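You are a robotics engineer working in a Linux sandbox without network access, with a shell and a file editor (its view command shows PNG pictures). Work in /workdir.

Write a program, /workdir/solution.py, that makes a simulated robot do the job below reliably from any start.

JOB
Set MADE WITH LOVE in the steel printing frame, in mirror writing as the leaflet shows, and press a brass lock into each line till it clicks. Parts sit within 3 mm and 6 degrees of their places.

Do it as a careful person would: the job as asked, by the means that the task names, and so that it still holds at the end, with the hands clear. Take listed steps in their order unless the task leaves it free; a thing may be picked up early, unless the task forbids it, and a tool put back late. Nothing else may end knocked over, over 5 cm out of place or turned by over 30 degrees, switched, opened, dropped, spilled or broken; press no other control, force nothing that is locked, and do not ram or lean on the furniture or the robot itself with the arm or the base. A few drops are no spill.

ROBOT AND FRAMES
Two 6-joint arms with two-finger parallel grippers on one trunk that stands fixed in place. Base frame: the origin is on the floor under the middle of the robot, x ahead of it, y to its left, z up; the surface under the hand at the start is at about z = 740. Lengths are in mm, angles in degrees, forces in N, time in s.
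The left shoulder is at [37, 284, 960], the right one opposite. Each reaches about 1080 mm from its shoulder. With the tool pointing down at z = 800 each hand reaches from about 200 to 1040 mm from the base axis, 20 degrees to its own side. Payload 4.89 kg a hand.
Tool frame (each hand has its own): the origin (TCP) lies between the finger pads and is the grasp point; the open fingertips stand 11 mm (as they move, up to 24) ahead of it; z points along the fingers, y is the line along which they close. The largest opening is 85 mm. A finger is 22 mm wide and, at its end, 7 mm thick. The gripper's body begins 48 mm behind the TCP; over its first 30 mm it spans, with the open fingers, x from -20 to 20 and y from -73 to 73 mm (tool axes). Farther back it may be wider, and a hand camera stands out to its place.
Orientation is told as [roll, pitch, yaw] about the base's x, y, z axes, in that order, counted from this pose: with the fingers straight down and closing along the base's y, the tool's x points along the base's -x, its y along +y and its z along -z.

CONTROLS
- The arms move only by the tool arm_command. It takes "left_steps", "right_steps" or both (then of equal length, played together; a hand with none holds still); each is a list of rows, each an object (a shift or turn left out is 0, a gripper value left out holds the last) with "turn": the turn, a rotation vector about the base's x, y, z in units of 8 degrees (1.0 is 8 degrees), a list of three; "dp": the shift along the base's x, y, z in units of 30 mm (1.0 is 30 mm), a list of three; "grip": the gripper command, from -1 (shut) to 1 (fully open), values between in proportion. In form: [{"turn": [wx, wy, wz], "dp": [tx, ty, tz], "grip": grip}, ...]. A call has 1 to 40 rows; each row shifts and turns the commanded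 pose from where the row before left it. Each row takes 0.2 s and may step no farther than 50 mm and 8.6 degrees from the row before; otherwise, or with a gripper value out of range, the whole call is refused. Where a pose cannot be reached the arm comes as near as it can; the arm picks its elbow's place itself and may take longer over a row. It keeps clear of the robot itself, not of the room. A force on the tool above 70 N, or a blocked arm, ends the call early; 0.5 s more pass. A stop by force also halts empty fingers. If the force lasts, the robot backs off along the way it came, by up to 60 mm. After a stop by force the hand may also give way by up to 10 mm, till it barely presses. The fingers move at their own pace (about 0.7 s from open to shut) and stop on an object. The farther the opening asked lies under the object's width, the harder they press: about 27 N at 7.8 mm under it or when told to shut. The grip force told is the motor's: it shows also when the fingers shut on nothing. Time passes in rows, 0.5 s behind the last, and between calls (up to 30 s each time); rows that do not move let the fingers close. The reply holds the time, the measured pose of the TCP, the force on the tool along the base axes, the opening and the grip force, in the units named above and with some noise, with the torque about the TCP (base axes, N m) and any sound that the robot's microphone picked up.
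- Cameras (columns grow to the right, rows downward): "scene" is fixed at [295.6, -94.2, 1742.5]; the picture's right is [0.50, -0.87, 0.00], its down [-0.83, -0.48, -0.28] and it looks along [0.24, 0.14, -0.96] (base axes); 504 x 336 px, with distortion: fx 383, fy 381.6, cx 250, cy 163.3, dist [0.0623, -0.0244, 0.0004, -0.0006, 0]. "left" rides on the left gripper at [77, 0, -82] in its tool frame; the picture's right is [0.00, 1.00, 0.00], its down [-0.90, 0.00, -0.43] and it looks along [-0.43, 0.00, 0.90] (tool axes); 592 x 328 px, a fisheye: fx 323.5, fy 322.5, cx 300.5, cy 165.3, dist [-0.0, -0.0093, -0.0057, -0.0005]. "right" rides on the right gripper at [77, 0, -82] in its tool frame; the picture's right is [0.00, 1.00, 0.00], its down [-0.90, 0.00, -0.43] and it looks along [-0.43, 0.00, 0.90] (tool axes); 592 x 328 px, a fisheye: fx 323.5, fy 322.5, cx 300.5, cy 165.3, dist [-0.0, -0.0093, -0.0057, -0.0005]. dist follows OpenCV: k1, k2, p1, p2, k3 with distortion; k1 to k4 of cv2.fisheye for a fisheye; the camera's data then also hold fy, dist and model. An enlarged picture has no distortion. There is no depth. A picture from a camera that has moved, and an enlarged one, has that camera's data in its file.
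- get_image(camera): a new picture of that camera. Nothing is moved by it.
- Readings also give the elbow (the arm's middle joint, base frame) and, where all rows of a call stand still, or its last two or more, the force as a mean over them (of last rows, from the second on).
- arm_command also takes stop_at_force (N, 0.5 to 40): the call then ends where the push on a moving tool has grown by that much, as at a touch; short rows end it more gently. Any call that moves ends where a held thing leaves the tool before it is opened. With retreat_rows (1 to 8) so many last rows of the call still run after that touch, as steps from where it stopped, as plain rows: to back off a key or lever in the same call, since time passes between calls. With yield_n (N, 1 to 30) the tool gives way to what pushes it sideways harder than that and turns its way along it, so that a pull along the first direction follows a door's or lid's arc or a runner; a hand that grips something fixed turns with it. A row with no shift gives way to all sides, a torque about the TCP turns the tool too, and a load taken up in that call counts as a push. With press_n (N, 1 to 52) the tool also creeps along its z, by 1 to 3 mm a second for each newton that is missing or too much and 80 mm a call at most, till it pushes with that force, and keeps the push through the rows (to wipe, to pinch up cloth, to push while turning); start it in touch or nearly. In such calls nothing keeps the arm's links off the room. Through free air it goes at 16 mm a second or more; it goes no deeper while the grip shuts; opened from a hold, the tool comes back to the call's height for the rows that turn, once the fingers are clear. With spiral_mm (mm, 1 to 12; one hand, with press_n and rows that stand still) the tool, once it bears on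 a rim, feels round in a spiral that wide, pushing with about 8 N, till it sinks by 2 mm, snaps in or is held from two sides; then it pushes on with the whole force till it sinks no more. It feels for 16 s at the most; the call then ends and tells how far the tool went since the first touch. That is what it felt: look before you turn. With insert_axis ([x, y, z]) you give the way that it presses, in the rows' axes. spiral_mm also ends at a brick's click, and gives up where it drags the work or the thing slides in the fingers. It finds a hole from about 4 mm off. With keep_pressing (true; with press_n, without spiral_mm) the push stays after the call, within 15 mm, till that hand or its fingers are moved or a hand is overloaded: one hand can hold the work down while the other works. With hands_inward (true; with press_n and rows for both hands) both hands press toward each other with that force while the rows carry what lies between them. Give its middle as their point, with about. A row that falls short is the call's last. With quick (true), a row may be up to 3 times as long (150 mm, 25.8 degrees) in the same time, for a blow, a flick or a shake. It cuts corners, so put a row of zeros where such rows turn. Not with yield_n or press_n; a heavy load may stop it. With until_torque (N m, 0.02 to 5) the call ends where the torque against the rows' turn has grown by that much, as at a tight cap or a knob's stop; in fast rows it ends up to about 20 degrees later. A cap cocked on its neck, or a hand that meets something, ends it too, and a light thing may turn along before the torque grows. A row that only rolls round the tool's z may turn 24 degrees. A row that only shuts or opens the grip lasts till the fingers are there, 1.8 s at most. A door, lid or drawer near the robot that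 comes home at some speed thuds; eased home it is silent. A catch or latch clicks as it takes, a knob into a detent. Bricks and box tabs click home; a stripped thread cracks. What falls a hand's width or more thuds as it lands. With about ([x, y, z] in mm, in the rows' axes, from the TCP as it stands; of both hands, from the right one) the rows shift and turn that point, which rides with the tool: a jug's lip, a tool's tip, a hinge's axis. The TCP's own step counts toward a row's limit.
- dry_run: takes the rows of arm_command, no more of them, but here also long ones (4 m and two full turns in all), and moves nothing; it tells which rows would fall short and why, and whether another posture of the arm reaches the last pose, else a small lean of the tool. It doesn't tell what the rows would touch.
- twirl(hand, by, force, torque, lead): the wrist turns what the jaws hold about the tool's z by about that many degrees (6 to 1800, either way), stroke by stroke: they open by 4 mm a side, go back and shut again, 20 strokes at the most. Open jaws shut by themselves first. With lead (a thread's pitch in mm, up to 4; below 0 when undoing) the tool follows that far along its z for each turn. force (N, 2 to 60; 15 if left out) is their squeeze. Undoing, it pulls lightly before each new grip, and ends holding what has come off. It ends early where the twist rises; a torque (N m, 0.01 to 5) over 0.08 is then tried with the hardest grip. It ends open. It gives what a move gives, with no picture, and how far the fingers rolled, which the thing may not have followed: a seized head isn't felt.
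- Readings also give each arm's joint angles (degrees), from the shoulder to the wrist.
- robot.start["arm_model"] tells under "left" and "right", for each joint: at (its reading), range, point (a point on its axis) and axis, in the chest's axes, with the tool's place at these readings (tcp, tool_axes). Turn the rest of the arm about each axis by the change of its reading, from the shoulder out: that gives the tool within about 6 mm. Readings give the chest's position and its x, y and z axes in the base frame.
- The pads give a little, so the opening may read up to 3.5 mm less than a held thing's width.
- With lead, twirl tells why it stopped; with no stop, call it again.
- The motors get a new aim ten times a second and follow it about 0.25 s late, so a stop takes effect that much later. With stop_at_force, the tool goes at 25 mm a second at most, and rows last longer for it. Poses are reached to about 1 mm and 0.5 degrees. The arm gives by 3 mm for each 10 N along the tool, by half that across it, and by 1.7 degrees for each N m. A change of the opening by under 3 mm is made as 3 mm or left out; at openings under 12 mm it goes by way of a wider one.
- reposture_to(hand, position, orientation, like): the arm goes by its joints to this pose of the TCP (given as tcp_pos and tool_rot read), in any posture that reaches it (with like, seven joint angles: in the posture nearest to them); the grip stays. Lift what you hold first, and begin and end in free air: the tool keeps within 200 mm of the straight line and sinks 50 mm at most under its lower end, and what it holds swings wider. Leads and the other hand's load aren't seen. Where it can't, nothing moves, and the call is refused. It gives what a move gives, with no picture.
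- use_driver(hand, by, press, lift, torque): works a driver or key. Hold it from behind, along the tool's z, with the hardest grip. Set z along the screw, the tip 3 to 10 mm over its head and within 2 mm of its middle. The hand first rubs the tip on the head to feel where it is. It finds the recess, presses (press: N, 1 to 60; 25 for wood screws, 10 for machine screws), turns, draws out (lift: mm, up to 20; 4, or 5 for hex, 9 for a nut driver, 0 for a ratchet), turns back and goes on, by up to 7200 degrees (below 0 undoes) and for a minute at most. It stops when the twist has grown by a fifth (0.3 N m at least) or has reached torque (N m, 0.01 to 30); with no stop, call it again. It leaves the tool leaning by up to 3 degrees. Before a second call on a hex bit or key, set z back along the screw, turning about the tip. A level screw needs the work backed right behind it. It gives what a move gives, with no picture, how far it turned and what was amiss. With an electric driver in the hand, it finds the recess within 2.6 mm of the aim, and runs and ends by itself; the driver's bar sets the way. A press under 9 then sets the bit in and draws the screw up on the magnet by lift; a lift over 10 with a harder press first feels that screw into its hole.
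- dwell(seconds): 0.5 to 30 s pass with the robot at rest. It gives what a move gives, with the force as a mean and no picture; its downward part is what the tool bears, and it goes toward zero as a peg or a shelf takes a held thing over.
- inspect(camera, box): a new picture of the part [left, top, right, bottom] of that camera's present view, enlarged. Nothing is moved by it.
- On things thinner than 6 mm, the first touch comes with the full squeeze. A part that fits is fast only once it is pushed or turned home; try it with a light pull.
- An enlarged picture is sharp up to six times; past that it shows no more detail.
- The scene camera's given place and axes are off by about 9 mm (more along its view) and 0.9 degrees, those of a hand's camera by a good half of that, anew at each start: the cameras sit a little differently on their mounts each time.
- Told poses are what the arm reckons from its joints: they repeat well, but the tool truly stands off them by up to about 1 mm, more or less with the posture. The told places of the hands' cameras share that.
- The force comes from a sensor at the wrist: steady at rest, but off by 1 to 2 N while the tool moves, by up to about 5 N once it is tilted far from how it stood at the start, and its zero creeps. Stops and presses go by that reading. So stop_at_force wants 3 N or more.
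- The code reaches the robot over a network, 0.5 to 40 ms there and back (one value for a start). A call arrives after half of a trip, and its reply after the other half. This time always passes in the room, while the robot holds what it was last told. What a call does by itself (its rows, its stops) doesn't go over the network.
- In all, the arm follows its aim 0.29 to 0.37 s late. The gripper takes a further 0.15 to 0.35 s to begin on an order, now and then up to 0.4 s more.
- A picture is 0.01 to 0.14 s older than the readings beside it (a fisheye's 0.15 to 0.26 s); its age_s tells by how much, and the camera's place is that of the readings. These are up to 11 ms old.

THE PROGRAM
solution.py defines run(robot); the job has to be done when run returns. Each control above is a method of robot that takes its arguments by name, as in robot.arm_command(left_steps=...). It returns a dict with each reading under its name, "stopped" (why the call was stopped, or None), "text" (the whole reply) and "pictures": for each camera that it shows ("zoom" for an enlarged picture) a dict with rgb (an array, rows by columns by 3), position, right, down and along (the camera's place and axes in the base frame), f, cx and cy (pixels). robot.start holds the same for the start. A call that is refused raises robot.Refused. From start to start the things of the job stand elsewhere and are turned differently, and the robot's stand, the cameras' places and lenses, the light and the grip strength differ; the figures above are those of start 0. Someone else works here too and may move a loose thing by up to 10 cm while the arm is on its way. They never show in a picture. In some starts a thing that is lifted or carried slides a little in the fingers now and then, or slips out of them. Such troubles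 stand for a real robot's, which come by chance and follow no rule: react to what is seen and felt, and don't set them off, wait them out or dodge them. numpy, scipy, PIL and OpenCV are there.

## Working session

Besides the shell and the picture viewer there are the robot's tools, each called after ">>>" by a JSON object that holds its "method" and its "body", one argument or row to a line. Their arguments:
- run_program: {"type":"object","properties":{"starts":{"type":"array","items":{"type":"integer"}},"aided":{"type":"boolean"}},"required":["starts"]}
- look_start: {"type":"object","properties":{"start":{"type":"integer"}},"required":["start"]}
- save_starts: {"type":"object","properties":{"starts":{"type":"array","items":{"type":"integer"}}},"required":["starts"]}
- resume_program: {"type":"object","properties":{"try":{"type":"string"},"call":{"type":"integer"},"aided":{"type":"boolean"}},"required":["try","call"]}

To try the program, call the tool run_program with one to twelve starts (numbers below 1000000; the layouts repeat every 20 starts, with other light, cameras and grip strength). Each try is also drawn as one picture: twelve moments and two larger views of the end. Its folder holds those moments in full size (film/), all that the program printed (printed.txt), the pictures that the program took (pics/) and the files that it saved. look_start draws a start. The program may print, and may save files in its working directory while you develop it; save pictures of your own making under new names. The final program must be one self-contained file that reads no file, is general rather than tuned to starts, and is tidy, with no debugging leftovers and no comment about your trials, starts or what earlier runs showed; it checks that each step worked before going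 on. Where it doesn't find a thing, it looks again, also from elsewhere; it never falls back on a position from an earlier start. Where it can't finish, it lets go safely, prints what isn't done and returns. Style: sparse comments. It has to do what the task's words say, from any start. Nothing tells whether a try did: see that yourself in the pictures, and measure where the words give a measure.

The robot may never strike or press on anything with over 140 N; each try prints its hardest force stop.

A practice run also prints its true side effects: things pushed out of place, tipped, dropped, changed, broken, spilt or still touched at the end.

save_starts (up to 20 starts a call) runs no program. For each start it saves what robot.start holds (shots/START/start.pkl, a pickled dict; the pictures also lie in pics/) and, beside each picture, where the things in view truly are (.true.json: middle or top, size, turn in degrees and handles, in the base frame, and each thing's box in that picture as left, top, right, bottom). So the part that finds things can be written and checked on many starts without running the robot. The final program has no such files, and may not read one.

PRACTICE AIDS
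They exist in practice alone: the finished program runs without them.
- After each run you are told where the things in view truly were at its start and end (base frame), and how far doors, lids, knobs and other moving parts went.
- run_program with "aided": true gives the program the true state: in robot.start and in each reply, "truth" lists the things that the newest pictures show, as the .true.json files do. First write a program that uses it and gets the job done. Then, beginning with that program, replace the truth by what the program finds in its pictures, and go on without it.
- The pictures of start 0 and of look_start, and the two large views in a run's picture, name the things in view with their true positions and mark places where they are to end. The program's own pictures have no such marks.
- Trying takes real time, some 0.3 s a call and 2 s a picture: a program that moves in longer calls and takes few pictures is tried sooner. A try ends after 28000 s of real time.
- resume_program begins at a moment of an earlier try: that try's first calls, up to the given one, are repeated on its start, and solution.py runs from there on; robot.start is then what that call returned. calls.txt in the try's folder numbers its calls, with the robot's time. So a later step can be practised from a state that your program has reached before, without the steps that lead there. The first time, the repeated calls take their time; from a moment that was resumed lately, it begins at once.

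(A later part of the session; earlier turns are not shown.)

View /workdir/view/a.png

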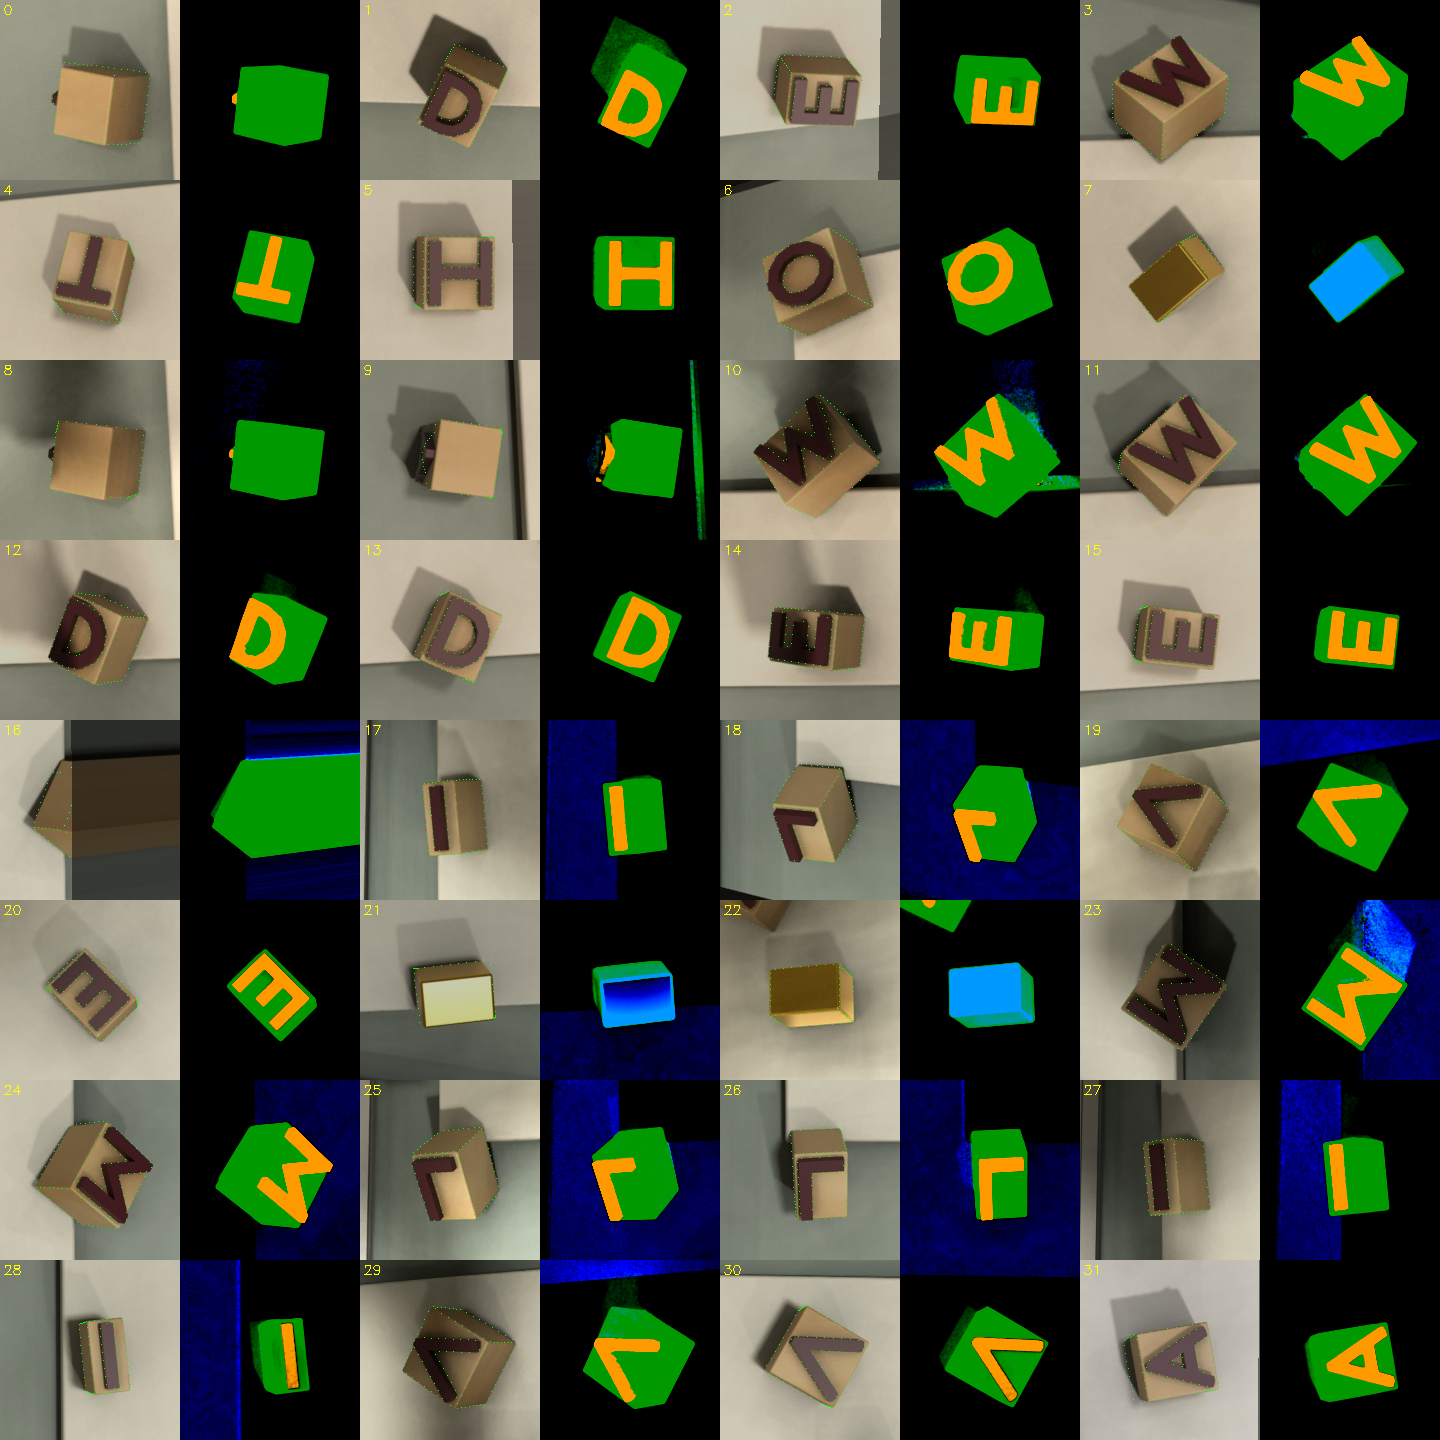

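```bash
cd /workdir && ls -la . src runs && cat src/a_base.py
```

```text
.:
total 92
drwxr-xr-x  8 agent agent 4096 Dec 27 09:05 .
drwxr-xr-x 22 root  root  4096 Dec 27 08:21 ..
-rw-r--r--  1 agent agent 3770 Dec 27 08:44 cal0.py
-rw-r--r--  1 agent agent  405 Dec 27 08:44 cal4.pkl
-rw-r--r--  1 agent agent 2146 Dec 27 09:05 dev.py
-rw-r--r--  1 agent agent 2653 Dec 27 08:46 devlib.py
-rw-r--r--  1 agent agent 2227 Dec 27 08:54 exp.py
-rw-r--r--  1 agent agent  734 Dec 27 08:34 lay.py
-rw-r--r--  1 agent agent  634 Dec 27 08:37 mont.py
drwxr-xr-x  2 agent agent 4096 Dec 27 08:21 pics
drwxr-xr-x 10 agent agent 4096 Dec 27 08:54 runs
drwxr-xr-x 22 agent agent 4096 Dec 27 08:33 shots
-rw-r--r--  1 agent agent 4846 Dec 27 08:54 solution.py
drwxr-xr-x  2 agent agent 4096 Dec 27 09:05 src
drwxr-xr-x  3 agent agent 4096 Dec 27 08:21 start0
-rw-r--r--  1 agent agent  823 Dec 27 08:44 t1.py
-rw-r--r--  1 agent agent 1043 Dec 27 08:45 t2.py
-rw-r--r--  1 agent agent 1169 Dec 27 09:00 t3.py
-rw-r--r--  1 agent agent 1008 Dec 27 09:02 t4.py
-rw-r--r--  1 agent agent  733 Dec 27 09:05 t5.py
drwxr-xr-x  2 agent agent 4096 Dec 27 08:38 view

runs:
total 40
drwxr-xr-x 10 agent agent 4096 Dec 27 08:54 .
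drwxr-xr-x  8 agent agent 4096 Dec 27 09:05 ..
drwxr-xr-x  3 agent agent 4096 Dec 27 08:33 002_start1
drwxr-xr-x  4 agent agent 4096 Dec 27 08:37 003_start0
drwxr-xr-x  4 agent agent 4096 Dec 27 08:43 004_start4
drwxr-xr-x  4 agent agent 4096 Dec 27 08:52 005_start4
drwxr-xr-x  4 agent agent 4096 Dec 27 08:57 006_start0
drwxr-xr-x  4 agent agent 4096 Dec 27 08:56 006_start10
drwxr-xr-x  4 agent agent 4096 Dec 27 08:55 006_start15
drwxr-xr-x  4 agent agent 4096 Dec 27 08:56 006_start7

src:
total 36
drwxr-xr-x 2 agent agent  4096 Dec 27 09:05 .
drwxr-xr-x 8 agent agent  4096 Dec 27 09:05 ..
-rw-r--r-- 1 agent agent  9280 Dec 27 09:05 a_base.py
-rw-r--r-- 1 agent agent 15986 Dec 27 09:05 b_parts.py
"""Sets MADE WITH LOVE in the printing frame and presses a brass lock into each line.

Lengths are in mm and angles in degrees. A part's axes: x along the line, y toward the
letter's head, z toward the inked face. The frame's origin is the tip of its middle arrow,
and its x axis points from the lines to the arrows.
"""
import itertools
from functools import lru_cache

import cv2
import numpy as np
from scipy.optimize import least_squares, linear_sum_assignment
from scipy.spatial import cKDTree
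from scipy.spatial.transform import Rotation

HANDS = ("left", "right")
TABLE, PAD_TOP, FRAME_TOP, FLOOR = 740.0, 748.0, 755.0, 746.0
LINES = ("MADE", "WITH", "LOVE")
PITCH, LINE_START, LINE_END = 41.8, -3.0, -106.4
ARROW = np.array([[0, 0, 0.3], [11.1, 7.1, 0.3], [11.1, -7.1, 0.3]])
X, Y, Z = np.eye(3)
DOWN = np.diag([-1.0, 1.0, -1.0])


class Trouble(Exception):
    pass


def unit(v):
    return v / np.maximum(np.linalg.norm(v, axis=-1, keepdims=True), 1e-12)


def turn(vector):
    return Rotation.from_rotvec(vector, degrees=True).as_matrix()


def rotvec(R):
    return Rotation.from_matrix(R).as_rotvec(degrees=True)


def angle(a, b):
    return np.degrees(np.arccos(np.clip(unit(a) @ unit(b), -1, 1)))


def wrap(degrees):
    return (degrees + 180) % 360 - 180


def heading(v):
    return np.degrees(np.arctan2(v[1], v[0]))


def sample(image, uv):
    flat = np.ascontiguousarray(uv.reshape(len(uv), -1, 2), np.float32)
    out = cv2.remap(image, flat, None, cv2.INTER_LINEAR, borderMode=cv2.BORDER_REPLICATE)
    return out.reshape(uv.shape[:-1] + image.shape[2:])


class Pose:
    def __init__(self, p, R):
        self.p, self.R = np.array(p, float), R

    def __call__(self, points):
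        return np.asarray(points) @ self.R.T + self.p

    def __matmul__(self, other):
        return Pose(self(other.p), self.R @ other.R)

    def local(self, points):
        return (np.asarray(points) - self.p) @ self.R

    def inverse(self):
        return Pose(-self.p @ self.R, self.R.T)

    def shifted(self, by):
        return Pose(self.p + by, self.R)


# ---------------------------------------------------------------- cameras

def picture_axes(picture):
    u, _, v = np.linalg.svd(np.array([picture[k] for k in ("right", "down", "along")]).T)
    return u @ v


def tool_pose(reading, hand):
    R = Rotation.from_euler("xyz", reading[hand + "_tool_rot"], degrees=True).as_matrix()
    return Pose(reading[hand + "_tcp_pos"], R @ DOWN)


class Camera:
    """A hand camera: its mount as told, its mount as measured, and its colour balance."""

    def __init__(self, start, hand):
        picture = start["pictures"][hand]
        self.lens = {k: v for k, v in picture.items() if k != "rgb"}
        self.size = np.array(picture["rgb"].shape[1::-1])
        self.told = tool_pose(start, hand).inverse() @ Pose(picture["position"], picture_axes(picture))
        self.mount = self.told
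        self.cast = np.zeros(2, np.float32)

    def balance(self, views):
        rgb = np.vstack([cv2.blur(v.rgb, (5, 5))[::3, ::3].reshape(-1, 3) for v in views]).astype(float)
        log = np.log(rgb[(rgb.max(1) < 225) & (rgb.min(1) > 60)] + 3)
        self.cast = np.float32(np.median(log[:, :2] - log[:, 1:], 0) - [-0.045, 0.01])


def to_pixels(lens, v):
    f = np.array([lens["f"], lens.get("fy", lens["f"])])
    if lens.get("model") == "fisheye":
        r = np.maximum(np.hypot(v[..., 0], v[..., 1]), 1e-9)
        t = np.arctan2(r, v[..., 2])
        scale = t * np.polyval([*lens["dist"][::-1], 1], t * t) / r
    else:
        scale = 1 / np.maximum(v[..., 2], 1e-3)
    return v[..., :2] * scale[..., None] * f + [lens["cx"], lens["cy"]]


class View:
    def __init__(self, picture, camera, tool, opening):
        self.rgb, self.lens, self.camera, self.opening = picture["rgb"], picture, camera, opening
        self.tool = Pose(tool.p, picture_axes(picture) @ camera.told.R.T)
        self.size = np.array(self.rgb.shape[1::-1])

    @property
    def pose(self):
        return self.tool @ self.camera.mount

    def project(self, points):
        return to_pixels(self.lens, self.pose.local(points))

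    def shows(self, points, margin=0):
        uv = self.project(points)
        return ((uv > margin) & (uv < self.size - 1 - margin)).all(-1)

    def rays(self, uv):
        lens = self.lens
        v = (np.asarray(uv, float) - [lens["cx"], lens["cy"]]) / [lens["f"], lens.get("fy", lens["f"])]
        if lens.get("model") == "fisheye":
            t = r = np.maximum(np.linalg.norm(v, axis=-1, keepdims=True), 1e-9)
            for _ in range(6):
                t = r / np.polyval([*lens["dist"][::-1], 1], t * t)
            v = v * np.tan(t) / r
        return unit(np.concatenate([v, np.ones_like(v[..., :1])], -1)) @ self.pose.R.T

    def on_level(self, uv, z):
        rays, eye = self.rays(uv), self.pose.p
        return eye + rays * (z - eye[2]) / np.minimum(rays[..., 2:], -1e-3)

    @property
    def colour(self):
        return chroma(self.rgb, self.camera.cast, 0.8)


def chroma(rgb, cast, blur):
    """Log red over green and log green over blue, with the camera's cast taken off."""
    rgb = cv2.GaussianBlur(rgb.astype(np.float32), (0, 0), blur)
    log = np.log(rgb + 3)
    return (log[..., :2] - log[..., 1:] - cast) * np.clip((255 - rgb.min(2, keepdims=True)) / 25, 0, 1)


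def tip_reach(opening):
    return float(np.interp(opening, [0, 24, 40, 60, 85], [23.8, 23.8, 22.5, 19, 10.7]))


def finger_corners(opening):
    """Corners of boxes around both pads and the links behind them, in the tool's axes."""
    gap, tip = opening / 2, tip_reach(opening)
    spans = [((-11, 11), (gap, gap + 7.5), (tip - 38, tip)),
             ((-8, 8), (gap + 7, gap + 13), (tip - 38, tip - 4)),
             ((-14, 14), (gap + 5, gap + 22), (tip - 52, tip - 26)),
             ((-20, 20), (8, gap + 32), (-70, tip - 48))]
    return np.array([np.array(list(itertools.product(*s))) * [1, side, 1] for s in spans for side in (-1, 1)])


# ---------------------------------------------------------------- the frame

def find_arrows(view):
    """Corners of the red triangles, in pixels."""
    a, b = np.moveaxis(view.colour, 2, 0)
    mask = ((a > 0.38) & (b < 0.15)).astype(np.uint8)
    rgb = view.rgb.astype(np.float32)
    red = rgb[..., 0] - 0.5 * (rgb[..., 1] + rgb[..., 2])
    found = []
    for contour in cv2.findContours(mask, cv2.RETR_EXTERNAL, cv2.CHAIN_APPROX_NONE)[0]:
        area = cv2.contourArea(contour)
        if area < 12:
            continue
        whole, corners = cv2.minEnclosingTriangle(contour.astype(np.float32))
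        corners = corners[:, 0].astype(float)
        if area < (0.85 if area > 150 else 0.7) * whole:
            continue
        if area > 150:
            sides = []
            for start, end in zip(corners, np.roll(corners, -1, 0)):
                out = unit(end - start)[::-1] * [1, -1]
                out *= np.sign(out @ (start - corners.mean(0)))
                points = start + np.linspace(0.2, 0.8, 15)[:, None] * (end - start)
                profile = sample(red, points[:, None] + np.linspace(-4, 4, 33)[:, None] * out)
                inner, outer = profile[:, :4].mean(), profile[:, -4:].mean()
                points += (((profile - outer) / max(inner - outer, 1)).sum(1) / 4 - 4.125)[:, None] * out
                normal = np.linalg.svd(points - points.mean(0))[2][1]
                sides.append([*normal, -normal @ points.mean(0)])
            meets = np.cross(sides, np.roll(sides, 1, 0))
            corners = meets[:, :2] / meets[:, 2:]
        found.append(corners)
    return found


ARROWS = np.array([ARROW + [0, k * PITCH, 0] for k in (1, 0, -1)])


def sight_frame(view, level=FRAME_TOP):
    """The frame's pose from three arrows in a row, and their corners in this view."""
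    marks = [(c, view.on_level(c, level)) for c in find_arrows(view)]
    marks = [m for m in marks if 7 < np.linalg.norm(m[1] - np.roll(m[1], 1, 0), axis=1).mean() < 18]
    best, least = None, 6.0
    for trio in itertools.permutations(marks, 3):
        middles = np.array([m[1].mean(0) for m in trio])
        if abs(np.linalg.norm(middles[0] - middles[2]) - 2 * PITCH) > 7:
            continue
        R = turn(Z * (heading(middles[0] - middles[2]) - 90))
        pose = Pose(middles.mean(0) - R @ ARROW.mean(0), R)
        gaps = [np.linalg.norm(pose(arrow)[:, None] - m[1], axis=2) for arrow, m in zip(ARROWS, trio)]
        error = max(g.min(1).max() for g in gaps)
        if error < least:
            least, best = error, (pose, np.array([m[0][g.argmin(1)] for m, g in zip(trio, gaps)]))
    return best


def calibrate(camera, sights):
    """Fits the camera's mount and the frame's pose to views of the arrows."""
    def place(x):
        camera.mount = camera.told @ Pose(x[:3], turn(x[3:6]))
        return Pose(x[6:9], turn(Z * x[9]))

    def residual(x):
        frame = place(x)
        errors = [(v.project(frame(ARROWS)) - corners) * 230 / v.lens["f"] for v, _, corners in sights]
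        return np.r_[np.ravel(errors), x[:3] / 30, x[3:6] / 3, (x[8] - FRAME_TOP) / 1.5]

    first = sights[0][1]
    fit = least_squares(residual, np.r_[np.zeros(6), first.p, heading(first.R[:, 0])], loss="soft_l1")
    return place(fit.x), np.sqrt(np.mean(fit.fun ** 2))
```

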